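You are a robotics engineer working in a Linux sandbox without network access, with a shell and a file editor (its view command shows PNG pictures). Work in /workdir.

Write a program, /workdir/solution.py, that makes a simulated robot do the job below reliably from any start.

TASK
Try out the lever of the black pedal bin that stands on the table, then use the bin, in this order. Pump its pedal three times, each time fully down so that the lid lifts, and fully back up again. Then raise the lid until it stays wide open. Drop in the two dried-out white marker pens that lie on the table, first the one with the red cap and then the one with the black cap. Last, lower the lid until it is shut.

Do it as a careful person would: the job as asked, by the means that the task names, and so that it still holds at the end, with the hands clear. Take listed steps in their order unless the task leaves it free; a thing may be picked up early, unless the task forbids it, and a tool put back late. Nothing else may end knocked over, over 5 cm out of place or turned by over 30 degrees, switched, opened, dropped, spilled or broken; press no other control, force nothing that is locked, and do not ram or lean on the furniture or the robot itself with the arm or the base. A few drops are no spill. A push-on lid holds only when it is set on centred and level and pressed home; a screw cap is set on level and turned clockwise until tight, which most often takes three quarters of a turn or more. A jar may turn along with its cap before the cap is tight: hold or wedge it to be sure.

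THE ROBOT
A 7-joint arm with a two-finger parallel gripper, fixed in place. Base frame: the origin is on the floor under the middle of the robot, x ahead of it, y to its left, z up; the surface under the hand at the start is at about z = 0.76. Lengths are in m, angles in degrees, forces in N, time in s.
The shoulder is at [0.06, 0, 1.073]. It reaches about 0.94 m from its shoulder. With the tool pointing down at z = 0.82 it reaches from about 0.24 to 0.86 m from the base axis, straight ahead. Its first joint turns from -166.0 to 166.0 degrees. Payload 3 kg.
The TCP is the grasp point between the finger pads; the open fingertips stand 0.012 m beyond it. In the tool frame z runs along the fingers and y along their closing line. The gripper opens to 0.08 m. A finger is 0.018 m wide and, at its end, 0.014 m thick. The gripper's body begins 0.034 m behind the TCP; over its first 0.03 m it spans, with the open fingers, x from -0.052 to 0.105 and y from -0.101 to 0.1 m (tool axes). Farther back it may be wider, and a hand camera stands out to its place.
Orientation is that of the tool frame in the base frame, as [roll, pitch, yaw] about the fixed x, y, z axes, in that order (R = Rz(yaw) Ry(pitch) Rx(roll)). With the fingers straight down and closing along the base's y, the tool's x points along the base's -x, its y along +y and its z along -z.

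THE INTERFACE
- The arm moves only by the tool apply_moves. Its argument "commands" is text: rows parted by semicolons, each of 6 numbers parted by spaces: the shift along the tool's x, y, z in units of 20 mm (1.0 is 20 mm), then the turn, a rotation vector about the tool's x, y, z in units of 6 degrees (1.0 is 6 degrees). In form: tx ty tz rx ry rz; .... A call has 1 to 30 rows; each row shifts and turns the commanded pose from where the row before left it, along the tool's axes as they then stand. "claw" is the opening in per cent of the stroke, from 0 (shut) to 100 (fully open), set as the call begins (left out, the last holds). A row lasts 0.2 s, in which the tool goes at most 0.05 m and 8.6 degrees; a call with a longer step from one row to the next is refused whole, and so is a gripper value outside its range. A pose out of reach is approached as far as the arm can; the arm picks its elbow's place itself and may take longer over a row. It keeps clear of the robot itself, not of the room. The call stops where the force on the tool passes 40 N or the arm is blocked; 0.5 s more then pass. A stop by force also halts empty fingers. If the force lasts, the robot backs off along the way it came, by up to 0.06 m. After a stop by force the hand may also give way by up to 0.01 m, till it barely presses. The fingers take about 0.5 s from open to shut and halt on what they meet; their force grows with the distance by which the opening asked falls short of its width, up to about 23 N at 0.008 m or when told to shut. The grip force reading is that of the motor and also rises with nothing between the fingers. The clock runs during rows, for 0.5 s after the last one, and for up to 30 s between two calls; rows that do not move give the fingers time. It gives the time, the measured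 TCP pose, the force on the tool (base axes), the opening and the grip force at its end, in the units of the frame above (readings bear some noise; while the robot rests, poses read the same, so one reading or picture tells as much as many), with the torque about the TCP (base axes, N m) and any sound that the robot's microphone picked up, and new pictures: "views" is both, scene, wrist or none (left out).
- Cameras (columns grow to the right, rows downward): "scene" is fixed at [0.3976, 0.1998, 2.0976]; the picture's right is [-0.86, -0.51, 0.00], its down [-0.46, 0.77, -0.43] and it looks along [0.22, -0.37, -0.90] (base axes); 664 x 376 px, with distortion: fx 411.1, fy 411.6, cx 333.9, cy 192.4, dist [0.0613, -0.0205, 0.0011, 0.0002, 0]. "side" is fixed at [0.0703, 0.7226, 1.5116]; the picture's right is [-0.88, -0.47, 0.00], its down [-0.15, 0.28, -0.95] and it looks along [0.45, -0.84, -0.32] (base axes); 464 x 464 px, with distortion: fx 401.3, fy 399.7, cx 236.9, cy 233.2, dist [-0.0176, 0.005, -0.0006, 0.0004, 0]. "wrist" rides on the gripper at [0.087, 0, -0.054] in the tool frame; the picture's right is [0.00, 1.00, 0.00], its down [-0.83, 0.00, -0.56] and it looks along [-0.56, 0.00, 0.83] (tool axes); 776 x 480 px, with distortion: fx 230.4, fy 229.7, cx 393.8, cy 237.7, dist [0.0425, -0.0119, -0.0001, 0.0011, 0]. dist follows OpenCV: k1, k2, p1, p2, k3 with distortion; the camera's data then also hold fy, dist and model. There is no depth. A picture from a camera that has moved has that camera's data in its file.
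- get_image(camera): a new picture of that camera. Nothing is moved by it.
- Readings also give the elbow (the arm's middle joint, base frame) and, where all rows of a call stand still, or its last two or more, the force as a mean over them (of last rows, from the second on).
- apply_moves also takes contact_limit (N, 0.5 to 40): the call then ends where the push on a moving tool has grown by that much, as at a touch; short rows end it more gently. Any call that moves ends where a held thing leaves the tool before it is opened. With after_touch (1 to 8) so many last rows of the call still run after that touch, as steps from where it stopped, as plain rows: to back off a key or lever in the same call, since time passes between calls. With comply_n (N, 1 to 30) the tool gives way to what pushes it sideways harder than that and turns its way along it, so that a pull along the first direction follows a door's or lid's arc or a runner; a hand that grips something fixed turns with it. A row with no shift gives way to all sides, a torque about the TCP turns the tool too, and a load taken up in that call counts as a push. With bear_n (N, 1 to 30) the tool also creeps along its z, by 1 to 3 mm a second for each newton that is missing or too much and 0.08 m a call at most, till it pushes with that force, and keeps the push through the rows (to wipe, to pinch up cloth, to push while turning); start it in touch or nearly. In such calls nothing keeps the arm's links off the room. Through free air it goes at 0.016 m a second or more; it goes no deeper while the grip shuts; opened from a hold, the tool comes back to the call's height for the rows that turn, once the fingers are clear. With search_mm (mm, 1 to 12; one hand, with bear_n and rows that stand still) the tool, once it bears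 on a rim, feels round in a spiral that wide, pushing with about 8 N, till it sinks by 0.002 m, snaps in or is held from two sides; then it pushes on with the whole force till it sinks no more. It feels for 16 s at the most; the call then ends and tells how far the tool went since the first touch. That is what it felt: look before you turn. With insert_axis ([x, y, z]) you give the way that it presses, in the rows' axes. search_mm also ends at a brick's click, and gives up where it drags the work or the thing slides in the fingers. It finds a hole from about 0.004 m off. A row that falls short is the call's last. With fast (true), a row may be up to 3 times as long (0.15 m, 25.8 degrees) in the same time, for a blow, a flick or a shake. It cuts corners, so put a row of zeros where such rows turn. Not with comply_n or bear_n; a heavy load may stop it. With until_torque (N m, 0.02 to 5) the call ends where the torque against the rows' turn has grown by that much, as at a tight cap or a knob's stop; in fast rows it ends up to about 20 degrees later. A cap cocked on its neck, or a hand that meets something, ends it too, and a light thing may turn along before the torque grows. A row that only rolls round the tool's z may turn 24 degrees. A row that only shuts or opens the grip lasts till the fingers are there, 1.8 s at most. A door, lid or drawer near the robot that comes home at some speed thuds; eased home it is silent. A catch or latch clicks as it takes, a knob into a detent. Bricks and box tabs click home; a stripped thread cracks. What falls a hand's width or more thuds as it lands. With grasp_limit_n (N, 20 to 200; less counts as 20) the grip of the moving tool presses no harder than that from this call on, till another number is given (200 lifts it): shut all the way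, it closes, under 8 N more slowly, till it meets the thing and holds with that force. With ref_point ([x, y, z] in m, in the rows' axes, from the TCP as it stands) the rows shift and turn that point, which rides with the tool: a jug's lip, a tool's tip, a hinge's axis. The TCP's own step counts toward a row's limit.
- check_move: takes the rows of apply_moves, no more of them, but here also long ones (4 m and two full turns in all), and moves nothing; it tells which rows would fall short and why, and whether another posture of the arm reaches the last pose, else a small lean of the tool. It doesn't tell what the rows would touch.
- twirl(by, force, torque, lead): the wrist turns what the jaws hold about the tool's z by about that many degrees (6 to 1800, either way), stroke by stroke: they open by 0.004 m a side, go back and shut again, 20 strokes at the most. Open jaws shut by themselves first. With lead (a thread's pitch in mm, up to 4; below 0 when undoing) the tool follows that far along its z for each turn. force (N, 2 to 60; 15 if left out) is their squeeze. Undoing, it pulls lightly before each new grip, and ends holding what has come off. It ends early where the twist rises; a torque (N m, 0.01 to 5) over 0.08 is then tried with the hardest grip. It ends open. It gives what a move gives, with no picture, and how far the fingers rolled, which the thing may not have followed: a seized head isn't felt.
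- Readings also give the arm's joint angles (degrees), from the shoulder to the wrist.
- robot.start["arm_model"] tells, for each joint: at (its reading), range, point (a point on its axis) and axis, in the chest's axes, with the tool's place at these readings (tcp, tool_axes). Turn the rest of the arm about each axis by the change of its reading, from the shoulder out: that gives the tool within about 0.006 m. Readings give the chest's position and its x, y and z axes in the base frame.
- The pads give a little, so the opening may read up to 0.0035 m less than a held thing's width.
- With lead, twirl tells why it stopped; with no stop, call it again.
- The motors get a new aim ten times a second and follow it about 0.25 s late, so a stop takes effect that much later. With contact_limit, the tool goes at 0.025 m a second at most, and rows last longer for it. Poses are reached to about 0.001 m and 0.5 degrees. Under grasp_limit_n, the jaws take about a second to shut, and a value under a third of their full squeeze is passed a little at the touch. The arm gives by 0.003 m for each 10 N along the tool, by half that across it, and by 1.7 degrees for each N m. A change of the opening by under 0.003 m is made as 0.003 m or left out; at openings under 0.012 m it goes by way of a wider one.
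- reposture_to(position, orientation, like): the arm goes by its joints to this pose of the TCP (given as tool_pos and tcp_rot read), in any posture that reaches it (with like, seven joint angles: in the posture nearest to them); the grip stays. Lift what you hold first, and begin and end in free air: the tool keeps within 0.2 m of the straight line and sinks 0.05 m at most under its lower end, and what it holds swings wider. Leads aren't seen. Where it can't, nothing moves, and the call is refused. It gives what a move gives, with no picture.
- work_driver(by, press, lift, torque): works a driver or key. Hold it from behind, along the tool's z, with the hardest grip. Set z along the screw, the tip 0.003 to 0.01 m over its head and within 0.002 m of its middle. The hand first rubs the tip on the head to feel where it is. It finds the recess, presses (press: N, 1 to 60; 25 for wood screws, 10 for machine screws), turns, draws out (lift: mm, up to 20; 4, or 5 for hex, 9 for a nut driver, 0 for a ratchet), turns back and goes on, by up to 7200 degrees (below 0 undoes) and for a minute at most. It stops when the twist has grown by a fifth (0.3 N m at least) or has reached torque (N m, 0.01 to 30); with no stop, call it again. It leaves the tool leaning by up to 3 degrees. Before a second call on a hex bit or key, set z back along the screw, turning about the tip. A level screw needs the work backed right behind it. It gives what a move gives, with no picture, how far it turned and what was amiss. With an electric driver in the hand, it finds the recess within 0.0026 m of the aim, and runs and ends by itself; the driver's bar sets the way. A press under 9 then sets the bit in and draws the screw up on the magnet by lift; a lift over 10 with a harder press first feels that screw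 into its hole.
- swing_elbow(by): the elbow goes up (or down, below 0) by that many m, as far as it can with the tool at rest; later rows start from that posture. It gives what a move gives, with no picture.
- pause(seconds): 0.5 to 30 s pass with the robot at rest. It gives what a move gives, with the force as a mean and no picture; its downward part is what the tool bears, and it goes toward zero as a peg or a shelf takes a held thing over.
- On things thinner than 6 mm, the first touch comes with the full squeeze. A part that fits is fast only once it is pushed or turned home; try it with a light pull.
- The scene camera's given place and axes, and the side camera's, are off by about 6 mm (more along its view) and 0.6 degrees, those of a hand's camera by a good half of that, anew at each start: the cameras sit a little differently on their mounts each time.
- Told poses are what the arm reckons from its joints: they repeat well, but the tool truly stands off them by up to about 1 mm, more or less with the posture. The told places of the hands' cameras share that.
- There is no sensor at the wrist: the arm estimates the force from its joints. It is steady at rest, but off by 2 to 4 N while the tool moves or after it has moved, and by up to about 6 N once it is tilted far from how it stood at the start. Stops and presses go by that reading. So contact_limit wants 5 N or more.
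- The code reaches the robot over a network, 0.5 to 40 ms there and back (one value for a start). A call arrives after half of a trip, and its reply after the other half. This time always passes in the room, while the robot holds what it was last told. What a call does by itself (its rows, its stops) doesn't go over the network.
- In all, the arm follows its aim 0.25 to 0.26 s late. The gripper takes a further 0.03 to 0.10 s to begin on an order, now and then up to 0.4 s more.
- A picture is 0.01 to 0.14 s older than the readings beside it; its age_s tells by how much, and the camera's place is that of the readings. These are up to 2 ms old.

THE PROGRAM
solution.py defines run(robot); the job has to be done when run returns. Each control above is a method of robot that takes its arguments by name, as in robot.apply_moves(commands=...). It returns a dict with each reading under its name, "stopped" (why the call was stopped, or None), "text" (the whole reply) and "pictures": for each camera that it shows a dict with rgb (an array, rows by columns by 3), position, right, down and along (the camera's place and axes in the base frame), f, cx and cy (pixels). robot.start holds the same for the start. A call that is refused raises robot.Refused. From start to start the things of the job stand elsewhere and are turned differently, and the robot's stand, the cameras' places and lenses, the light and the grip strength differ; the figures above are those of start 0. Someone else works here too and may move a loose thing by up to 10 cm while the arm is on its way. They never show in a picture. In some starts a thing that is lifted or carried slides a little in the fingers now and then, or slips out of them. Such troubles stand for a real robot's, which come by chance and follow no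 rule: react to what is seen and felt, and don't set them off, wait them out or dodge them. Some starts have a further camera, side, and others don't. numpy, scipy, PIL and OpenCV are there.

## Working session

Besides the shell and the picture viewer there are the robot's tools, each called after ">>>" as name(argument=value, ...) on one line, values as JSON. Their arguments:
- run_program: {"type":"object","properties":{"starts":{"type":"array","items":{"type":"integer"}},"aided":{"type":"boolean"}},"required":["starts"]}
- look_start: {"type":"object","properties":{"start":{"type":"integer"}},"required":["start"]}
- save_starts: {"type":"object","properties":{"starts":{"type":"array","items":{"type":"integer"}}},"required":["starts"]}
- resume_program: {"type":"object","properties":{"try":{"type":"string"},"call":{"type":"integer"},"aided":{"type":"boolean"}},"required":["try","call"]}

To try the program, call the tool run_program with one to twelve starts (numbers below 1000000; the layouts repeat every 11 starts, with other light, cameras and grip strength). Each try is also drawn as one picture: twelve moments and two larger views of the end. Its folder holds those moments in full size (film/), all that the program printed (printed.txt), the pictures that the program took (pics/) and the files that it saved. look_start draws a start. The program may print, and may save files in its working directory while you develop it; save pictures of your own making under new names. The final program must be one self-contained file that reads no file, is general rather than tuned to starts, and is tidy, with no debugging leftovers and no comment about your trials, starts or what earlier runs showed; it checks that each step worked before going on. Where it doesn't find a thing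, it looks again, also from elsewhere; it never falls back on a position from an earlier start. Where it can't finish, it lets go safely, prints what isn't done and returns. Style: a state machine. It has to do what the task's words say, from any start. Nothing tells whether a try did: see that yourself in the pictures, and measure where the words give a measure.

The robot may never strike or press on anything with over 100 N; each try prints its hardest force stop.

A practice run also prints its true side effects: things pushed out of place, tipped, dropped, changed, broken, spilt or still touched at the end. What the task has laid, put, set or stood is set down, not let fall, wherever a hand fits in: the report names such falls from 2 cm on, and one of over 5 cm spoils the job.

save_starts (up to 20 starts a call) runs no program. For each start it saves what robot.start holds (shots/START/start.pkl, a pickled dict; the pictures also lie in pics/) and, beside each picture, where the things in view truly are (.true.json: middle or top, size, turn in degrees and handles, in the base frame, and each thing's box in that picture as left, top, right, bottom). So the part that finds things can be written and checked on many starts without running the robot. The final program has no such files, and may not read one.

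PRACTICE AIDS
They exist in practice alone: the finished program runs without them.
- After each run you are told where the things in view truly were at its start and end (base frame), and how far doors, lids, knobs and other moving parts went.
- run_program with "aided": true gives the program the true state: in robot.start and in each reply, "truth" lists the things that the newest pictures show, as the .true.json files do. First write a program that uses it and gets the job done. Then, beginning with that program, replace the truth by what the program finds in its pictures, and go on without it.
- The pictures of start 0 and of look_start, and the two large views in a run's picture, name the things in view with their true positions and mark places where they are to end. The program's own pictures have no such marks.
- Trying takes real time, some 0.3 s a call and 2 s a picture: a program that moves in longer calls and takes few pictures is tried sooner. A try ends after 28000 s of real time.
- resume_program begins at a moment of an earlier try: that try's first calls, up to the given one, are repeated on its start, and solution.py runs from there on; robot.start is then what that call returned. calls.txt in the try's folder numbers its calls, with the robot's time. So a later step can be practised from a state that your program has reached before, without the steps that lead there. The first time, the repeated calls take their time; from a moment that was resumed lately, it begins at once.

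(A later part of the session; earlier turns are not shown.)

```bash
cd /workdir; cat src/s1_geometry.py src/s2_things.py src/s3b_table.py
```

```text
"""Pump a pedal bin's pedal, raise its lid, drop two marker pens in and lower the lid.

The program is a state machine (class Job). It finds the bin, the pens and the clutter in its
pictures, plans each hand pose against a model of the arm and the room, and checks each step.
Lengths are in metres and angles in radians, unless a name says otherwise.
"""
from enum import Enum

import cv2
import numpy as np
from scipy import ndimage
from scipy.spatial.transform import Rotation

# ----------------------------------------------------------------------------------------------
# Geometry
# ----------------------------------------------------------------------------------------------

TABLE_Z = 0.76
UP = np.array([0.0, 0.0, 1.0])


def unit(v):
    v = np.asarray(v, float)
    return v / np.linalg.norm(v, axis=-1, keepdims=True)


def turn(vector):
    """Rotation matrices of rotation vectors."""
    return Rotation.from_rotvec(vector).as_matrix()


def turn_of(matrix):
    """Rotation vectors of rotation matrices."""
    return Rotation.from_matrix(matrix).as_rotvec()


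def frame(z, x):
    """Axes (as columns) with the given z, and with x as near to the given one as can be."""
    z = unit(z)
    x = unit(x - z * np.sum(np.asarray(x) * z, -1, keepdims=True))
    return np.stack([x, np.cross(z, x), z], -1)


def heading(angle):
    """Level unit vectors."""
    angle = np.asarray(angle, float)
    return np.stack([np.cos(angle), np.sin(angle), np.zeros_like(angle)], -1)


def rings(profile, count):
    """Points on level circles about the z axis; the profile lists (radius, z)."""
    around = heading(np.linspace(0, 2 * np.pi, count, endpoint=False))
    return np.vstack([radius * around + z * UP for radius, z in profile])


def box_points(x, y, z, step):
    """Points on the faces of a box."""
    lines = [np.linspace(a, b, int(np.ceil((b - a) / step)) + 1) for a, b in (x, y, z)]
    grid = np.stack(np.meshgrid(*lines, indexing="ij"), -1)
    shell = np.ones(grid.shape[:3], bool)
    shell[1:-1, 1:-1, 1:-1] = False
    return grid[shell]


def cylinder_gap(points, centre, radius, bottom, top):
    """Signed distance from an upright cylinder."""
    out = np.hypot(points[..., 0] - centre[0], points[..., 1] - centre[1]) - radius
    over = np.maximum(points[..., 2] - top, bottom - points[..., 2])
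    return np.where((out > 0) & (over > 0), np.hypot(out, over), np.maximum(out, over))


def box_gap(points, low, high):
    """Signed distance from a box that is square to the axes."""
    out = np.maximum(np.array(low) - points, points - np.array(high))
    return np.linalg.norm(np.maximum(out, 0), axis=-1) + np.minimum(out.max(-1), 0)


# ----------------------------------------------------------------------------------------------
# The things of the job
# ----------------------------------------------------------------------------------------------

def plate(x0, x1, half0, half1, corner, z0, z1):
    """Corner points of a flat plate with rounded corners; it is half0 wide at x0, half1 at x1."""
    outline = []
    for k, (x, y) in enumerate([(x1, half1), (x0, half0), (x0, -half0), (x1, -half1)]):
        middle = np.array([x, y, 0]) - corner * np.sqrt(2) * heading((k + 0.5) * np.pi / 2)
        outline.append(middle + corner * heading(np.linspace(k, k + 1, 4) * np.pi / 2))
    outline = np.vstack(outline)
    return np.vstack([outline + z0 * UP, outline + z1 * UP])


class Bin:
    """The bin's shape and place. Its frame stands on the table, with x toward the pedal."""

    RADIUS = 0.125
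    RIM_Z = 0.347
    HINGE = np.array([-0.125, 0.0, 0.349])
    WIDE_OPEN = np.radians(94)
    TAB_Z = 0.3527
    PEDAL_Z = 0.043
    PEDAL_TRAVEL = 0.027
    FIXED_PARTS = {
        "body": rings([(0.123, 0.0), (0.1225, 0.02), (0.122, 0.34)], 72),
        "band": rings([(0.124, 0.3365), (0.124, 0.346)], 72),
        "pedal": plate(0.128, 0.175, 0.046, 0.046, 0.01, 0.037, PEDAL_Z),
    }
    LID_PARTS = {
        "lid": rings([(0.123, 0.346), (0.125, 0.349), (0.125, 0.3555), (0.115, 0.365),
                      (0.103, 0.373), (0.085, 0.378), (0.05, 0.3865), (0.02, 0.388)], 72),
        "tab": plate(0.11, 0.145, 0.039, 0.035, 0.005, 0.3505, 0.355),
    }

    def __init__(self, x, y, yaw):
        self.pose = np.array([x, y, yaw])
        self.origin = np.array([x, y, TABLE_Z])
        self.axes = turn(yaw * UP)
        self.side = 1.0 if self.local(np.zeros(3))[1] > 0 else -1.0

    def world(self, points):
        return np.asarray(points, float) @ self.axes.T + self.origin

    def local(self, points):
        return (points - self.origin) @ self.axes

    def near_side(self, points):
        """World points, from bin coordinates whose y counts toward the robot."""
        return self.world(np.asarray(points, float) * [1, self.side, 1])

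    def square_to_robot(self):
        """A bin at this place, turned so that the robot is straight to its near side."""
        x, y, _ = self.pose
        return Bin(x, y, np.arctan2(y, x) + self.side * np.pi / 2)

    def outward(self, point):
        """The level direction from the bin's middle to a point."""
        return unit((point - self.origin) * [1, 1, 0])

    @classmethod
    def swing(cls, points, lid):
        """Where points of the shut lid are once it has turned by this angle (bin frame)."""
        return (points - cls.HINGE) @ turn([0, lid, 0]) + cls.HINGE

    def parts(self, lid):
        """The convex parts as world points, by name."""
        swung = {name: self.swing(points, lid) for name, points in self.LID_PARTS.items()}
        return {name: self.world(points) for name, points in {**self.FIXED_PARTS, **swung}.items()}

    def gap(self, points, lid):
        """Signed distance from the bin; the top of an open bin is hollow."""
        local = self.local(points)
        on_lid = self.swing(local, -lid)
        body = cylinder_gap(local, (0, 0), self.RADIUS, -1, self.RIM_Z)
        if lid > 1:
            body = np.maximum(body, -cylinder_gap(local, (0, 0), self.RADIUS - 0.01, 0.23, 1))
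        return np.minimum.reduce([
            body,
            box_gap(local, (0.12, -0.045, 0.015), (0.175, 0.045, self.PEDAL_Z)),
            cylinder_gap(on_lid, (0, 0), self.RADIUS, self.RIM_Z, 0.365),
            cylinder_gap(on_lid, (0, 0), 0.105, self.RIM_Z, 0.39),
            box_gap(on_lid, (0.11, -0.038, 0.35), (0.147, 0.038, 0.356))])


class Pen:
    """A marker on the table: the middle of its white barrel and the unit vector toward its cap."""

    LENGTH = 0.135
    RADIUS = 0.009
    BARREL_OFFSET = 0.0205

    def __init__(self, colour, barrel, toward_cap):
        self.colour, self.barrel, self.axis = colour, barrel, toward_cap
        self.middle = barrel + self.BARREL_OFFSET * toward_cap

    def hull(self):
        ends = rings([(self.RADIUS + 0.002, end * self.LENGTH / 2) for end in (-1, 1)], 8)
        return self.middle + ends @ frame(self.axis, UP).T

    def gap(self, points):
        along = np.clip((points - self.middle) @ self.axis, -self.LENGTH / 2, self.LENGTH / 2)
        nearest = self.middle + along[..., None] * self.axis
        return np.linalg.norm(points - nearest, axis=-1) - self.RADIUS


# ----------------------------------------------------------------------------------------------
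# Seeing: the pens and the clutter on the dark cloth
# ----------------------------------------------------------------------------------------------

def over_cloth(view, bin):
    """The picture in multiples of the colour of the cloth round the bin."""
    pixels = view.project(bin.world(rings([(r, 0.0) for r in np.arange(0.15, 0.45, 0.02)], 90)))
    colours = view.sample(view.rgb, pixels[view.sees(pixels)])
    if len(colours) < 50:
        colours = view.rgb.reshape(-1, 3)
    greys = colours.mean(1)
    cloth = colours[greys <= 1.6 * np.percentile(greys, 30)]
    return view.rgb / np.maximum(np.median(cloth, 0), 4).astype(np.float32)


def behind_bin(view, bin, lid, points):
    """Which of the points the bin hides."""
    cover = view.cover(bin.parts(lid).values())
    touch = np.sum((bin.origin - view.place)[:2] ** 2) - Bin.RADIUS ** 2
    beyond = np.sum((points - view.place)[..., :2] ** 2, -1) > touch
    return beyond & (view.sample(cover, view.project(points)) > 0)


def white_bars(white, step):
    """How much each place looks like the middle of a white barrel on dark cloth, and its angle."""
    x, y = np.meshgrid(*[np.arange(-20, 21) * step] * 2)
    angles, scores = np.radians(np.arange(0, 180, 10)), []
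    for angle in angles:
        u, v = x * np.cos(angle) + y * np.sin(angle), y * np.cos(angle) - x * np.sin(angle)
        means = []
        for at_u, at_v, half_u, half_v in [(0.017, 0, 0.017, 0.005), (0, 0.022, 0.036, 0.004),
                                           (0.052, 0, 0.006, 0.007)]:
            box = np.float32((abs(u - at_u) <= half_u) & (abs(v - at_v) <= half_v))
            means.append([cv2.filter2D(white, -1, b / b.sum()) for b in (box, box[::-1, ::-1])])
        barrel, flanks, ends = np.array(means)
        around = np.maximum(ends.max(0), 0.7 * flanks.min(0) + 0.3 * flanks.max(0))
        scores.append((barrel.min(0) - around) / (barrel.max(0) + 1.5))
    return np.max(scores, 0), angles[np.argmax(scores, 0)]


def trace_pen(view, relative, spot, angle):
    """The pen whose white barrel lies about here and its likeness (0..1), or None."""
    patch = level_grid((-0.09, -0.03), (0.0901, 0.0301), 0.001, 0.0)
    u, v = patch[..., 0], patch[..., 1]
    core = (abs(u) < 0.03) & (abs(v) < 0.005)
    for _ in range(4):
        axes = turn(angle * UP)
        colours = view.sample(relative, view.project(spot + patch @ axes.T))
        white = colours.min(2)
        level = np.median(white[core])
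        weight = np.clip((white - 1) / max(level - 1, 1) * 4 - 1.5, 0, 1)
        middle = weight * (abs(u) < 0.028) * (abs(v) < 0.016) + 1e-9
        slope, aside = np.polyfit(u.ravel(), v.ravel(), 1, w=np.sqrt(middle.ravel()))
        barrel = (weight[abs(v[:, 0]) < 0.006].mean(0) > 0.7) & (abs(u[0]) < 0.052)
        if not barrel.any():
            return None
        ends = u[0][barrel][[0, -1]]
        spot, angle = spot + axes @ [ends.mean(), aside, 0], angle + np.clip(slope, -0.1, 0.1)
    slant = abs(unit(spot - view.place) @ axes)
    width = middle.sum() / 55 * 0.001 * slant[2] / np.hypot(slant[1], slant[2])
    if not (0.068 < ends[1] - ends[0] < 0.092 and 0.012 < width < 0.023 and level > 3.5):
        return None
    redness = (colours[..., 0] - colours[..., 1:].max(2)) / level
    collars, caps = ([(abs(u - at * way) < half) & (abs(v) < 0.007) for way in (1, -1)]
                     for at, half in ((0.044, 0.003), (0.064, 0.011)))
    colour = "red" if max(redness[part].mean() for part in collars + caps) > 0.2 else "black"
    sign = redness if colour == "red" else np.minimum(white, 2.5)
    beside = (abs(v) > 0.012) & (abs(v) < 0.02)
    contrasts = [abs(sign[cap].mean() - sign[beside & cap.any(0)].mean()) for cap in caps]
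    toward_cap = axes[:, 0] * (1 if contrasts[0] > contrasts[1] else -1)
    ray = (view.place - spot) @ axes
    spot = spot + axes[:, 0] * 0.8 * Pen.RADIUS * ray[0] / ray[2]
    alone = np.mean(colours.max(2)[(abs(v) > 0.019) & (abs(u) < 0.06)] < 1.9)
    even = np.mean(abs(colours[core] / level - 1) < 0.3)
    return Pen(colour, spot, toward_cap), alone * even


def find_pens(views, bin, lid, middle, span):
    """Pens within the span of a place, as (score, pen), with the likeliest first."""
    step = 0.003
    grid = level_grid(middle - span, middle + span, step, TABLE_Z + Pen.RADIUS)
    relatives = [over_cloth(view, bin) for view in views]
    whites, sights = [], []
    for view, relative in zip(views, relatives):
        pixels, ray = view.project(grid), view.place - grid
        seen = view.sees(pixels) & ~behind_bin(view, bin, lid, grid) & (unit(ray)[..., 2] > 0.5)
        whites.append(np.where(seen, view.sample(relative.min(2), pixels), np.inf))
        sights.append(ndimage.minimum_filter(seen, 21) * unit(ray)[..., 2] ** 2 / ray[..., 2])
    scores, angles = white_bars(np.nan_to_num(np.min(whites, 0), posinf=0), step)
    found = []
    for peak in zip(*np.nonzero((scores == ndimage.maximum_filter(scores, 11)) & (scores > 0.3))):
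        traces = [(sight[peak], trace_pen(view, relative, grid[peak], angles[peak]))
                  for view, relative, sight in zip(views, relatives, sights) if sight[peak] > 0]
        good = [(sight, *trace) for sight, trace in traces if trace]
        if good:
            likeness = sum(sight * like for sight, _, like in good) / sum(s for s, _ in traces)
            pen = max(good, key=lambda entry: entry[0])[1]
            found.append((scores[peak] * likeness, pen))
    return sorted(found, key=lambda entry: -entry[0])


def lies_there(pen, view, bin):
    """Whether the picture is white along the pen's barrel, as far as that is in view."""
    pixels = view.project(pen.barrel + np.linspace(-0.033, 0.033, 23)[:, None] * pen.axis)
    white = view.sample(over_cloth(view, bin).min(2), pixels) > 2.2
    return np.mean(white | ~view.sees(pixels)) > 0.7


def white_in_bin(view, bin):
    """How much white a picture from over the open bin shows in it, counted in pen barrels."""
    step, barrel_area = 0.002, 0.00144
    floor = level_grid((-0.18, -0.18), (0.18, 0.18), step, 0.035)
    grey = view.sample(view.rgb, view.project(bin.world(floor))).mean(2)
    grey = cv2.GaussianBlur(grey, (0, 0), 1.2)
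    wider_than_pen = cv2.getStructuringElement(cv2.MORPH_ELLIPSE, (23, 23))
    ground = cv2.morphologyEx(grey, cv2.MORPH_OPEN, wider_than_pen)
    x, y = floor[..., 0], floor[..., 1]
    lever = (x > 0.055) & (abs(y) < 0.02)
    patches, _ = ndimage.label((grey > 2 * ground + 3) & (np.hypot(x, y) < 0.16) & ~lever)
    shares = np.bincount(patches.ravel())[1:] * step ** 2 / barrel_area
    return shares[shares > 0.15].sum()


class Clutter:
    """The space near the bin that other things may take up: all that no picture shows clear."""

    STEP = 0.005
    TALLEST = 0.16
    LOW, HIGH = np.array([-0.6, -0.35, 0.0]), np.array([0.6, 0.6, 0.25])

    def __init__(self, bin):
        self.bin = bin
        lines = [np.arange(a, b, self.STEP) for a, b in zip(self.LOW, self.HIGH)]
        self.cells = bin.near_side(np.stack(np.meshgrid(*lines, indexing="ij"), -1))
        self.unseen = self.cells[..., 2] < TABLE_Z + self.TALLEST
        self.cloth_votes = np.zeros(self.unseen.shape[:2])
        self.field = None

    def carve(self, view, bin, lid):
        """Clear the space through which the picture shows dark cloth or the bin."""
        dark = cv2.GaussianBlur(over_cloth(view, bin), (0, 0), 0.8).max(2) < 1.7
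        patches, _ = ndimage.label(dark)
        dark &= np.bincount(patches.ravel())[patches] > 1500
        verdicts = np.where(dark, 1, -1).astype(np.float32) * view.clear

        def verdict(points):
            return view.sample(verdicts, view.project(points)) * ~behind_bin(view, bin, lid, points)

        self.cloth_votes += verdict(self.cells[:, :, 0])
        self.unseen[self.unseen] = verdict(self.cells[self.unseen]) < 0.5

    def table_top(self):
        """The table's extent, without its very edge."""
        patches, _ = ndimage.label(ndimage.binary_opening(self.cloth_votes > 0.5, np.ones((9, 9))))
        largest = patches == 1 + np.argmax(np.bincount(patches.ravel(), minlength=2)[1:])
        corners = cv2.boxPoints(cv2.minAreaRect(np.argwhere(largest.T).astype(np.float32)))
        top = cv2.fillConvexPoly(np.zeros(largest.shape, np.uint8), corners.astype(np.int32), 1)
        return ndimage.binary_erosion(top, iterations=3, border_value=1)

    def settle(self, bin, pens):
        """Work out the distances, leaving out the things that have a model of their own."""
        taken = self.unseen & self.table_top()[..., None]
        points = self.cells[taken]
        gaps = [bin.gap(points, 0.0) - 0.007] + [pen.gap(points) for pen in pens]
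        taken[taken] = np.min(gaps, 0) > 0.018
        taken = ndimage.binary_opening(taken, np.ones((2, 2, 1)))
        grounded = taken & (self.cells[..., 2] < TABLE_Z + 0.02)
        taken = ndimage.binary_propagation(grounded, np.ones((3, 3, 3)), taken)
        taken = np.logical_or.accumulate(taken[..., ::-1], 2)[..., ::-1]
        self.field = self.STEP * (ndimage.distance_transform_edt(~taken)
                                  - ndimage.distance_transform_edt(taken))

    def gap(self, points):
        local = self.bin.local(points) * [1, self.bin.side, 1]
        index = np.moveaxis((local - self.LOW) / self.STEP, -1, 0)
        near = ndimage.map_coordinates(self.field, index, order=1, mode="nearest")
        near += np.maximum(local[..., 2] - self.HIGH[2], 0)
        inside = np.minimum(local - self.LOW, self.HIGH - local)[..., 0]
        return np.minimum(near, np.maximum(inside, local[..., 2] - self.TALLEST))
```

```bash
cd /workdir; cat src/s4_arm.py src/s5_plans.py
```

```text
# ----------------------------------------------------------------------------------------------
# The arm: its model and its moves
# ----------------------------------------------------------------------------------------------

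FINGERTIP = 0.012
FULL_OPENING = 0.08
NO_LOAD = np.zeros((0, 3))
CAMERA_PLACE = np.array([0.087, 0.0, -0.054])
CAMERA_AXES = frame([-0.56, 0.0, 0.83], [1.0, 0.0, 0.0])
HAND = np.vstack([
    box_points((-0.021, 0.021), (-0.103, 0.103), (-0.075, -0.034), 0.021),
    box_points((-0.024, 0.024), (-0.1, 0.1), (-0.12, -0.09), 0.05),
    box_points((-0.052, -0.03), (-0.021, 0.021), (-0.083, -0.044), 0.022),
    box_points((-0.013, 0.013), (-0.013, 0.013), (-0.027, -0.002), 0.03) @ CAMERA_AXES.T
    + CAMERA_PLACE,
    np.linspace([0.035, 0, -0.093], [0.08, 0, -0.075], 4),
    box_points((-0.018, 0.018), (-0.095, -0.06), (-0.15, -0.115), 0.04),
    rings([(0.046, -0.112), (0.046, -0.14), (0.046, -0.17)], 12)])
PAD = box_points((-0.009, 0.009), (0.0, 0.014), (-0.006, FINGERTIP), 0.02)
KNUCKLE = box_points((-0.0105, 0.0105), (0.012, 0.026), (-0.034, -0.02), 0.03)
FINGER = np.vstack([PAD, KNUCKLE])


def both_fingers(points, opening):
    one = points + [0, opening / 2, 0]
    return np.vstack([one, one * [1, -1, 1]])


def hand_points(opening, pads=True):
    """Points on the hand's surface, in the tool frame."""
    return np.vstack([HAND, both_fingers(FINGER if pads else KNUCKLE, opening)])


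def placed(points, p, R):
    """Tool-frame points at each of the poses (p, R)."""
    return p[..., None, :] + points @ np.swapaxes(R, -1, -2)


class Chain:
    """Kinematics of the arm, for many postures at once."""

    LEAST_ELBOW_BEND = np.radians(28)

    def __init__(self, start):
        model = start["arm_model"]
        chest, axes = np.array(start["chest position"]), np.array(start["chest axes"])
        self.at = np.radians(model["at"])
        self.low, self.high = np.radians(model["range"]).T
        self.low[3] = self.LEAST_ELBOW_BEND
        self.points = np.array(model["point"]) @ axes + chest
        self.axes = unit(np.array(model["axis"]) @ axes)
        self.tcp = np.array(model["tcp"]) @ axes + chest
        self.tool = (np.array(model["tool_axes"]) @ axes).T

    def forward(self, q):
        """Tool positions and axes, and a point and the direction of each joint's axis."""
        R, shift, points, axes = np.tile(np.eye(3), (len(q), 1, 1)), 0.0, [], []
        for i in range(7):
            points.append(R @ self.points[i] + shift)
            axes.append(R @ self.axes[i])
            R = R @ turn((q[:, i:i + 1] - self.at[i]) * self.axes[i])
            shift = points[-1] - R @ self.points[i]
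        return R @ self.tcp + shift, R @ self.tool, np.stack(points, 1), np.stack(axes, 1)

    def solve(self, p, R, q, steps):
        """Postures near q that reach the poses, and how far each one falls short."""
        for _ in range(steps):
            tcp, tool, points, axes = self.forward(q)
            miss = np.hstack([p - tcp, 0.3 * turn_of(R @ tool.transpose(0, 2, 1))])
            if np.abs(miss).max() < 3e-4:
                break
            effect = np.concatenate([np.cross(axes, tcp[:, None] - points), 0.3 * axes], 2)
            normal = effect.transpose(0, 2, 1) @ effect + 4e-4 * np.eye(6)
            step = (effect @ np.linalg.solve(normal, miss[..., None]))[..., 0]
            step *= np.minimum(1, 0.3 / (np.abs(step).max(1, keepdims=True) + 1e-9))
            q = np.clip(q + step, self.low, self.high)
        return q, np.linalg.norm(miss, axis=1)

    def links(self, q):
        """Spheres that cover the arm from elbow to wrist: centres and radii."""
        tcp, tool, points, axes = self.forward(q)
        elbow, wrist, along, aside = points[:, 3], points[:, 4], axes[:, 4], axes[:, 5]
        back = -tool[:, :, 2]
        spheres = [(elbow + 0.06 * axes[:, 3], 0.062), (elbow - 0.06 * axes[:, 3], 0.062),
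                   (wrist - 0.3 * along, 0.062), (wrist - 0.23 * along, 0.06),
                   (wrist - 0.16 * along + 0.06 * aside, 0.045),
                   (wrist - 0.08 * along + 0.085 * aside, 0.042),
                   (wrist + 0.08 * aside, 0.052), (wrist + 0.01 * aside, 0.056),
                   (tcp + 0.2 * back, 0.05), (tcp + 0.245 * back, 0.05),
                   ((wrist + tcp + 0.207 * back) / 2, 0.05)]
        return np.stack([c for c, _ in spheres], 1), np.array([r for _, r in spheres])

    def slack(self, q):
        """The least angle that is left to a joint's limit."""
        return np.minimum(q - self.low, self.high - q).min(-1)


class Room:
    """What the arm has to keep clear of."""

    COLUMN = ((0.05, 0.0), 0.1, 0.0, 1.14)
    MAST = ((-0.18, 0.165), 0.08, 0.0, 1.65)

    def __init__(self):
        self.bin, self.lid, self.clutter, self.pens = None, 0.0, None, {}

    def gap(self, points, ignore=None):
        """Distance from the nearest thing, leaving out the pen of the colour to ignore."""
        height = points[..., 2] - TABLE_Z
        gaps = [cylinder_gap(points, *self.COLUMN), cylinder_gap(points, *self.MAST), height]
        gaps.append(self.clutter.gap(points) if self.clutter else height - Clutter.TALLEST)
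        if self.bin:
            gaps.append(self.bin.gap(points, self.lid))
        gaps += [pen.gap(points) for colour, pen in self.pens.items() if colour != ignore]
        return np.minimum.reduce(gaps)


class Trouble(Exception):
    """A step did not go as planned."""


class Arm:
    """Moves the robot, and remembers its last readings and the pose last asked of it."""

    TRAVEL_GAP = 0.05
    JOINT_WEIGHTS = np.array([1.0, 1.0, 1.0, 0.8, 0.5, 0.5, 0.3])
    USUAL = np.array([0.0, 0.2, 0.0, 1.8, 0.0, 1.2, -0.8])
    USUAL_SPREAD = np.array([0.6, 0.3, 0.7, 0.3, 2.0, 0.3, 2.4])

    def __init__(self, robot, room):
        self.robot, self.room = robot, room
        self.chain = Chain(robot.start)
        self.random = np.random.default_rng(0)
        self.load = NO_LOAD
        self.take(robot.start)

    def take(self, reply, aim=None):
        self.reply = reply
        self.p = np.array(reply["tool_pos"])
        self.R = Rotation.from_euler("xyz", reply["tcp_rot"], degrees=True).as_matrix()
        self.q = np.radians(reply["joint angles"])
        self.opening = reply["width"]
        self.stopped = reply["stopped"]
        held_back = aim and not self.stopped and 0.003 < np.linalg.norm(aim[0] - self.p) < 0.015
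        self.aim = aim if held_back else (self.p, self.R)

    def held_up(self):
        """How far the hand stays above the pose that it was asked to take."""
        return (self.p - self.aim[0])[2]

    def heard(self, sound):
        return sound in self.reply["text"].partition("heard:")[2]

    # Straight moves

    def glide(self, poses, step=0.03, rest=0, opening=None, **options):
        """Go in straight lines through the poses, then rest for so many rows; tell if it did."""
        p, R = self.aim
        rows, aims = [], []
        for next_p, next_R in poses:
            shift, spin = next_p - p, turn_of(R.T @ next_R)
            count = int(np.ceil(max(np.linalg.norm(shift) / step,
                                    np.linalg.norm(spin) / np.radians(7), 1e-3)))
            for _ in range(count):
                rows.append(np.r_[R.T @ shift / 0.02, np.degrees(spin) / 6] / count)
                p, R = p + shift / count, R @ turn(spin / count)
                aims.append((p, R))
        rows += [np.zeros(6)] * rest
        aims += [(p, R)] * rest
        if opening is not None:
            options["claw"] = float(100 * opening / FULL_OPENING)
        for first in range(0, len(rows), 30):
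            text = "; ".join(" ".join(f"{v:.5f}" for v in row) for row in rows[first:first + 30])
            self.take(self.robot.apply_moves(commands=text, **options), aims[first:first + 30][-1])
            if self.stopped:
                return False
        return np.linalg.norm(self.p - p) < 0.015

    def withdraw(self, poses, **options):
        """Go through the poses, and go on if a held thing slips out on the way."""
        for pose in poses:
            if not self.glide([pose], **options) and "left the tool" in (self.stopped or ""):
                self.glide([pose], **options)

    def shift(self, by, **options):
        return self.glide([(self.aim[0] + by, self.aim[1])], **options)

    def grip(self, opening):
        self.glide([], rest=3, opening=opening)

    def release(self, opening):
        self.grip(opening)
        self.load = NO_LOAD

    # Planned moves

    def link_gaps(self, q):
        centres, radii = self.chain.links(q)
        return (self.room.gap(centres) - radii).min(-1)

    def gaps(self, q):
        """How clear of the room the arm, the hand and its load are in each posture."""
        points = np.vstack([hand_points(self.opening), self.load])
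        hand = self.room.gap(placed(points, *self.chain.forward(q)[:2])).min(-1)
        return np.minimum(hand, self.link_gaps(q))

    def follow(self, p, R, q, steps=12):
        """For each way (p: ways x poses x 3), a first posture near q and the way's ease.

        The ease is in metres of clearance: at most 0, less where the links come near the room,
        a joint nears its limit or the posture is far from the present one.
        """
        first, worst = self.chain.solve(p[:, 0], R[:, 0], q, steps)
        q, slack, gap, jump = first, self.chain.slack(first), self.link_gaps(first), 0.0
        for k in range(1, p.shape[1]):
            before = q
            q, miss = self.chain.solve(p[:, k], R[:, k], q, 8)
            worst, jump = np.maximum(worst, miss), np.maximum(jump, np.abs(q - before).max(1))
            slack, gap = np.minimum(slack, self.chain.slack(q)), np.minimum(gap, self.link_gaps(q))
        ease = (np.minimum(gap - 0.03, 0) + 0.04 * np.minimum(slack - 0.15, 0)
                + 0.05 * np.minimum(0.5 - jump, 0) - 0.001 * np.abs(first[:, 2])
                - 0.001 * np.linalg.norm((first - self.q) * self.JOINT_WEIGHTS, axis=1))
        return first, np.where((worst < 0.001) & (gap > 0.005), ease, -np.inf)

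    def postures(self, p, R, tries):
        """For each way, the best of several first postures and its ease."""
        ways = len(p)
        p, R = np.repeat(p, tries, 0), np.repeat(R, tries, 0)
        q = self.USUAL + self.random.uniform(-1, 1, (len(p), 7)) * self.USUAL_SPREAD
        q[:, 0] += np.arctan2(p[:, 0, 1], p[:, 0, 0])
        q[::tries] = self.q
        q, ease = self.follow(p, R, q, steps=40)
        best = np.arange(ways) * tries + ease.reshape(ways, tries).argmax(1)
        return q[best], ease[best]

    def choose(self, plan):
        """Search a plan's choices for the best that the arm can do; also give its first posture."""
        low, high = np.array(plan.LIMITS).T
        choices = self.random.uniform(low, high, (plan.SAMPLES, len(low)))
        merits = np.concatenate([plan.merits(some) for some in np.array_split(choices, 8)])
        best = np.argsort(-merits)[:200]
        choices = choices[best]
        q, ease = self.postures(*plan.poses(choices), tries=6)
        totals = merits[best] + ease
        for scale in np.geomspace(0.15, 0.02, plan.ROUNDS):
            best = np.argsort(-totals)[:25]
            parents = np.tile(best, 6)
            noise = self.random.normal(0, scale, (len(parents), len(low) + 7))
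            noise *= self.random.random(noise.shape) < 0.6
            varied = np.clip(choices[parents] + noise[:, 7:] * (high - low), low, high)
            varied_q, ease = self.follow(*plan.poses(varied), q[parents] + 2 * noise[:, :7])
            choices, q = np.vstack([choices[best], varied]), np.vstack([q[best], varied_q])
            totals = np.r_[totals[best], plan.merits(varied) + ease]
        best = np.argmax(totals)
        if not np.isfinite(totals[best]):
            raise Trouble(f"the arm can't reach {plan.GOAL}")
        return choices[best], q[best]

    def route(self, goal):
        """Postures that lead to the goal clear of the room.

        Where the straight way is not clear, a tree of ways grows from each end till they meet.
        """
        ends = np.array([self.q, goal])
        end_gaps = self.gaps(ends)

        def apart(a, b):
            return np.linalg.norm((a - b) * self.JOINT_WEIGHTS, axis=-1)

        def roomy(q):
            near_ends = (end_gaps - 0.01 + 0.04 * apart(q[:, None], ends)).min(1)
            return self.gaps(q) > np.minimum(near_ends, self.TRAVEL_GAP)

        def clear(a, b):
            return roomy(np.linspace(a, b, 5 + int(20 * apart(a, b)))).all()

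        def shortened(way):
            if len(way) == 1:
                return []
            skip = next(k for k in range(len(way) - 1, 0, -1) if k == 1 or clear(way[0], way[k]))
            return [way[skip]] + shortened(way[skip:])

        if clear(*ends):
            return [goal]
        trees = [[self.q]], [[goal]]
        for wildness in (0.4, 0.7, 1.0, 1.0, 1.0, 1.0):
            detours = self.detours(goal, wildness)
            for q in detours[roomy(detours)]:
                joined = []
                for tree in trees:
                    nearest = sorted(tree, key=lambda way: apart(way[-1], q))[:3]
                    way = next((way for way in nearest if clear(way[-1], q)), None)
                    if way:
                        tree.append(way + [q])
                        joined.append(way)
                if len(joined) == 2:
                    return shortened(joined[0] + [q] + joined[1][::-1])
        raise Trouble("found no clear way for the arm")

    def detours(self, goal, wildness, count=120):
        """Postures off the straight way to the goal, mostly higher or nearer the robot."""
        shares = self.random.uniform(-0.4, 1.4, (count, 1))
        shares = np.clip(shares + self.random.normal(0, 0.2 * wildness, (count, 7)), 0, 1)
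        q = self.q + shares * (goal - self.q)
        p, R = self.chain.forward(q)[:2]
        outward = unit(p * [1, 1, 0])
        aside = wildness * self.random.uniform((-0.3, -0.25, -0.05), (0.1, 0.25, 0.4), (count, 3))
        p += aside[:, :1] * outward + aside[:, 1:2] * np.cross(UP, outward) + aside[:, 2:] * UP
        q = self.chain.solve(p, R, q, 5)[0]
        return q[self.chain.slack(q) > 0.05]

    def travel(self, goal):
        """Go by the joints to a posture, in steps short enough to keep to the checked route."""
        for corner in self.route(goal):
            begin = self.q
            count = int(np.ceil(np.abs((corner - begin) * self.JOINT_WEIGHTS).max() / 0.6 + 1e-3))
            for q in np.linspace(begin, corner, count + 1)[1:]:
                self.step_to(q)

    def step_to(self, q, splits=2):
        """One move by the joints. One that the robot refuses is made in two halves."""
        p, R = (v[0] for v in self.chain.forward(q[None])[:2])
        angles = Rotation.from_matrix(R).as_euler("xyz", degrees=True)
        try:
            self.take(self.robot.reposture_to(position=p.tolist(), orientation=angles.tolist(),
                                              like=np.degrees(q).tolist()), (p, R))
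        except self.robot.Refused:
            if not splits:
                raise
            for half in ((self.q + q) / 2, q):
                self.step_to(half, splits - 1)
        if self.stopped:
            raise Trouble(f"a move was stopped: {self.stopped}")

    def aim_camera(self, eye, target, widest_roll=50):
        """Bring the hand's camera to a place, or as near as it gets, and point it at the target."""
        rolls = np.radians(np.arange(-widest_roll, widest_roll + 1, 25))
        toward_robot = unit(self.chain.points[0] - eye)
        ways = []
        for back in (0.0, 0.05, 0.1, 0.15):
            place = eye + back * toward_robot
            for roll in rolls:
                camera = frame(target - place, toward_robot * [1, 1, 0] - 0.5 * UP)
                R = camera @ turn(roll * UP) @ CAMERA_AXES.T
                merit = -0.2 * back - 0.004 * abs(roll / rolls[0])
                ways.append((place - R @ CAMERA_PLACE, R, merit))
        p, R, merits = (np.array(v) for v in zip(*ways))
        q, ease = self.postures(p[:, None], R[:, None], tries=8)
        gaps = self.gaps(q)
        totals = merits + ease + 2 * np.minimum(gaps - self.TRAVEL_GAP, 0)
        totals[gaps < 0.02] = -np.inf
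        if not np.isfinite(totals.max()):
            raise Trouble("the arm can't bring its camera where it should look from")
        self.travel(q[np.argmax(totals)])


# ----------------------------------------------------------------------------------------------
# Plans: each turns rows of free choices into ways (lists of hand poses) and rates them
# ----------------------------------------------------------------------------------------------

POINTING_DOWN = np.diag([1.0, -1.0, -1.0])


def leaning(lean_x, lean_y, yaw):
    """Tool axes that point down, turned by the yaw, with the wrist leaning toward x and y."""
    return turn(np.c_[-lean_y, lean_x, 0 * yaw]) @ turn(yaw[:, None] * UP) @ POINTING_DOWN


def clearance_merit(gaps):
    """Clearance counts in full while it is scarce, and little beyond that."""
    return 0.85 * np.minimum(gaps, 0.016) + 0.15 * np.minimum(gaps, 0.04)


class Plan:
    """LIMITS bounds the choices; Arm.choose draws SAMPLES of them and refines them in ROUNDS."""

    SAMPLES = 1600
    ROUNDS = 10

    def __init__(self, room):
        self.room = room

    @property
    def bin(self):
        return self.room.bin

    def way(self, choice):
        """The poses of one choice."""
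        p, R = self.poses(choice[None])
        return list(zip(p[0], R[0]))

    @staticmethod
    def unturned(p, R):
        """Ways along each of which the hand keeps its axes."""
        return p, np.repeat(R[:, None], p.shape[1], 1)


class FingerPlan(Plan):
    """Work with one finger of the open hand, which keeps the hand off the bin's wall.

    The first choices are the hand's two leans, its yaw and the finger.
    """

    SAMPLES = 4000
    ROUNDS = 24

    @staticmethod
    def finger(choices, points):
        """Points of the finger that works, in the tool frame."""
        mirror = np.where(choices[:, 3:4, None] > 0, 1, [1, -1, 1])
        return (points + [0, FULL_OPENING / 2, 0]) * mirror

    def rest_of_hand(self, choices):
        idle = self.finger(-choices, FINGER)
        return np.concatenate([np.tile(HAND, (len(choices), 1, 1)), idle], 1)[:, None]


class PedalPlan(FingerPlan):
    """Press the pedal. The last choices are the spot on it.

    The way: entry, look, over the clutter, hover, pedal down.
    """

    GOAL = "the pedal"
    LIMITS = [(0.0, 0.9), (-0.7, 0.7), (-np.pi, np.pi), (-1, 1), (0.15, 0.167), (-0.038, 0.038)]
    HOVER = 0.01

    def poses(self, choices):
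        R = self.bin.axes @ leaning(*choices[:, :3].T)
        pad = self.finger(choices, PAD) @ R.transpose(0, 2, 1)
        tip = pad[np.arange(len(R)), pad[..., 2].argmin(1)]
        touch = self.bin.world(np.c_[choices[:, 4:], np.full(len(R), Bin.PEDAL_Z)]) - tip
        steps = np.array([(0.05, 0.04 * self.bin.side, 0.2), (0, 0, 0.14), (0, 0, 0.07),
                          (0, 0, self.HOVER), (0, 0, -Bin.PEDAL_TRAVEL - 0.002)])
        return self.unturned(touch[:, None] + steps @ self.bin.axes.T, R)

    def gaps(self, choices):
        p, R = self.poses(choices)
        hand = placed(self.rest_of_hand(choices), p[:, [0, 1, 4]], R[:, :3])
        finger = placed(self.finger(choices, FINGER), p[:, 2], R[:, 2])
        return np.minimum(self.room.gap(hand).min((1, 2)), self.room.gap(finger).min(1))

    def merits(self, choices):
        near_edge = np.maximum(abs(choices[:, 4:]) - (0.16, 0.025), 0).sum(1)
        return clearance_merit(self.gaps(choices)) - 0.15 * near_edge


class NudgePlan(FingerPlan):
    """Push a pen that lies along the bin's wall lengthwise, till it stands off the wall.

    The last choices are which way and how far. The way: entry, over the end, behind it, pushed.
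    """

    GOAL = "the pen's end"
    LIMITS = [(-0.9, 0.9), (-0.9, 0.9), (-np.pi, np.pi), (-1, 1), (-1, 1), (0.04, 0.12)]

    def __init__(self, room, pen):
        super().__init__(room)
        self.pen = pen

    def ahead(self, choices):
        return np.sign(choices[:, 4:5]) * self.pen.axis

    def poses(self, choices):
        R, ahead = leaning(*choices[:, :3].T), self.ahead(choices)
        pad = self.finger(choices, PAD[PAD[:, 2] > 0]) @ R.transpose(0, 2, 1)
        tip = np.c_[pad[..., :2].mean(1), pad[..., 2].min(1)]
        behind = self.pen.middle - (Pen.LENGTH / 2 + 0.02) * ahead - 0.006 * UP - tip
        stops = [behind + 0.05 * self.bin.outward(behind) + 0.17 * UP, behind + 0.09 * UP, behind,
                 behind + choices[:, 5:] * ahead]
        return self.unturned(np.stack(stops, 1), R)

    def gaps(self, choices):
        p, R = self.poses(choices)
        hand = placed(self.rest_of_hand(choices), p, R)
        finger = placed(self.finger(choices, FINGER)[:, None], p + 0.01 * UP, R)
        return np.minimum(self.room.gap(hand).min((1, 2)),
                          self.room.gap(finger, self.pen.colour).min((1, 2)) + 0.004)

    def merits(self, choices):
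        ahead, gaps = self.ahead(choices), self.gaps(choices)
        pushed = self.pen.middle + (choices[:, 5:] - 0.01) * ahead
        slant = abs(np.sum(leaning(*choices[:, :3].T)[..., 2] * ahead, 1))
        return (np.minimum(gaps, 0.006) + 2 * np.minimum(gaps, 0) + 0.3 * self.bin.gap(pushed, 0.0)
                - 0.01 * slant - 0.2 * np.linalg.norm(pushed[:, :2], axis=1))


class LidPlan(Plan):
    """Take the lid's tab loosely between the fingers, from the side, and turn it about the hinge.

    The choice is the hand's bearing. The way: look, at the tab, five steps of the arc, backed off.
    """

    GOAL = "the lid's tab"
    LIMITS = [(np.radians(48), np.radians(57))]
    SAMPLES = 24
    ROUNDS = 3
    BACK = 0.1

    def __init__(self, room, end):
        super().__init__(room)
        self.end = end

    def pose(self, bearing, lid, back=0.0):
        """The hand's pose at the tab, coming from that bearing and backed off so far."""
        mirror = [1, self.bin.side, 1]
        R = frame(-heading(bearing) * mirror, heading(bearing + np.pi / 2) * mirror)
        p = np.array([0.145, 0.02, Bin.TAB_Z]) * mirror - back * R[..., 2]
        return self.bin.world(Bin.swing(p, lid)), self.bin.axes @ turn([0, -lid, 0]) @ R

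    def poses(self, choices):
        arc = [(lid, 0.0) for lid in np.linspace(self.room.lid, self.end, 6)]
        stops = [(self.room.lid, self.BACK), *arc, (self.end, self.BACK)]
        p, R = zip(*[self.pose(choices[:, 0], *stop) for stop in stops])
        return np.stack(p, 1), np.stack(R, 1)

    def merits(self, choices):
        return -0.03 * abs(choices[:, 0] - np.radians(53))


class PickPlan(Plan):
    """Take a pen from above. The jaws may stand askew to it: it lines up as they shut.

    The choices are the place along the pen, the askew angle, the hand's pitch and roll, and which
    way round the hand stands. The way: entry, over the pen, at the pen.
    """

    GOAL = "the pen"
    LIMITS = [(-0.053, 0.053), (-0.8, 0.8), (-0.9, 0.9), (-0.2, 0.2), (-1, 1)]

    def __init__(self, room, pen):
        super().__init__(room)
        self.pen = pen

    @staticmethod
    def opening(choices):
        return 0.036 + 0.035 * abs(choices[..., 1])

    def pads(self, choices):
        pads = PAD + self.opening(choices)[:, None, None] * [0, 0.5, 0]
        return np.concatenate([pads, pads * [1, -1, 1]], 1)

    def held(self, choice):
        """The pen as it lies between the shut jaws."""
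        along, askew = choice[:2]
        axis = turn(askew * UP) @ self.pen.axis
        middle = self.pen.middle + along * (self.pen.axis - axis)
        return Pen(self.pen.colour, middle - Pen.BARREL_OFFSET * axis, axis)

    def poses(self, choices):
        along, askew, pitch, roll, flip = choices.T
        yaw = np.arctan2(*self.pen.axis[1::-1]) + askew + np.pi * (flip > 0)
        R = (leaning(0 * yaw, 0 * yaw, yaw) @ turn(pitch[:, None] * [0, 1, 0])
             @ turn(roll[:, None] * [1, 0, 0]))
        lowest = (self.pads(choices) @ R.transpose(0, 2, 1))[..., 2].min(1)
        rise = TABLE_Z + 0.002 - lowest - self.pen.middle[2]
        p = self.pen.middle + along[:, None] * self.pen.axis + rise[:, None] * UP
        # A pen near the bin is lifted away from its wall, a far one away from the table's edge.
        out = np.clip(0.2 - self.bin.gap(self.pen.middle, 0.0), -0.06, 0.04)
        steps = np.array([0.17 * UP + out * self.bin.outward(self.pen.middle), 0.09 * UP, 0 * UP])
        return self.unturned(p[:, None] + steps, R)

    def gaps(self, choices):
        p, R = self.poses(choices)
        hand = placed(hand_points(0.06, pads=False), p, R)
        pads = placed(self.pads(choices), p[:, 2] + 0.012 * UP, R[:, 2])
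        swung = np.array([self.held(choice).hull() for choice in choices])
        return np.minimum.reduce([self.room.gap(hand, self.pen.colour).min((1, 2)),
                                  self.room.gap(pads, self.pen.colour).min(1) + 0.008,
                                  self.bin.gap(swung, 0.0).min(1) + 0.012])

    def merits(self, choices):
        along, askew, pitch, roll, _ = abs(choices).T
        return (clearance_merit(self.gaps(choices)) - 4 * along ** 2 - 0.016 * askew ** 2
                - 0.006 * pitch ** 2 - 0.03 * roll)


class DropPlan(Plan):
    """Bring the held pen into the middle of the bin's mouth, as low as the hand can go.

    The choices are the hand's two leans, its yaw and the pen's place in the mouth.
    The way: entry, over the mouth, in the mouth.
    """

    GOAL = "the bin's mouth"
    LIMITS = [(-0.8, 0.8), (-0.8, 0.8), (-np.pi, np.pi),
              (-0.04, 0.04), (-0.04, 0.04), (-0.02, 0.06)]
    SAMPLES = 800
    ROUNDS = 6

    def __init__(self, room, load):
        super().__init__(room)
        self.load = load

    def poses(self, choices):
        R = leaning(*choices[:, :3].T)
        p = self.bin.origin + Bin.RIM_Z * UP + choices[:, 3:] - R @ self.load.mean(0)
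        inward = -unit(self.bin.origin * [1, 1, 0])
        steps = np.array([0.13 * UP + 0.08 * inward, 0.07 * UP, 0 * UP])
        return self.unturned(p[:, None] + steps, R)

    def gaps(self, choices):
        points = np.vstack([hand_points(0.05), self.load])
        return self.room.gap(placed(points, *self.poses(choices))).min((1, 2))

    def merits(self, choices):
        p, R = self.poses(choices)
        pen = self.bin.local(placed(self.load, p[:, 2], R[:, 2]))
        spread = np.linalg.norm(pen[..., :2], axis=2).max(1)
        return (np.minimum(self.gaps(choices), 0.025) - 0.1 * choices[:, 5]
                - np.maximum(spread - 0.08, 0))
```

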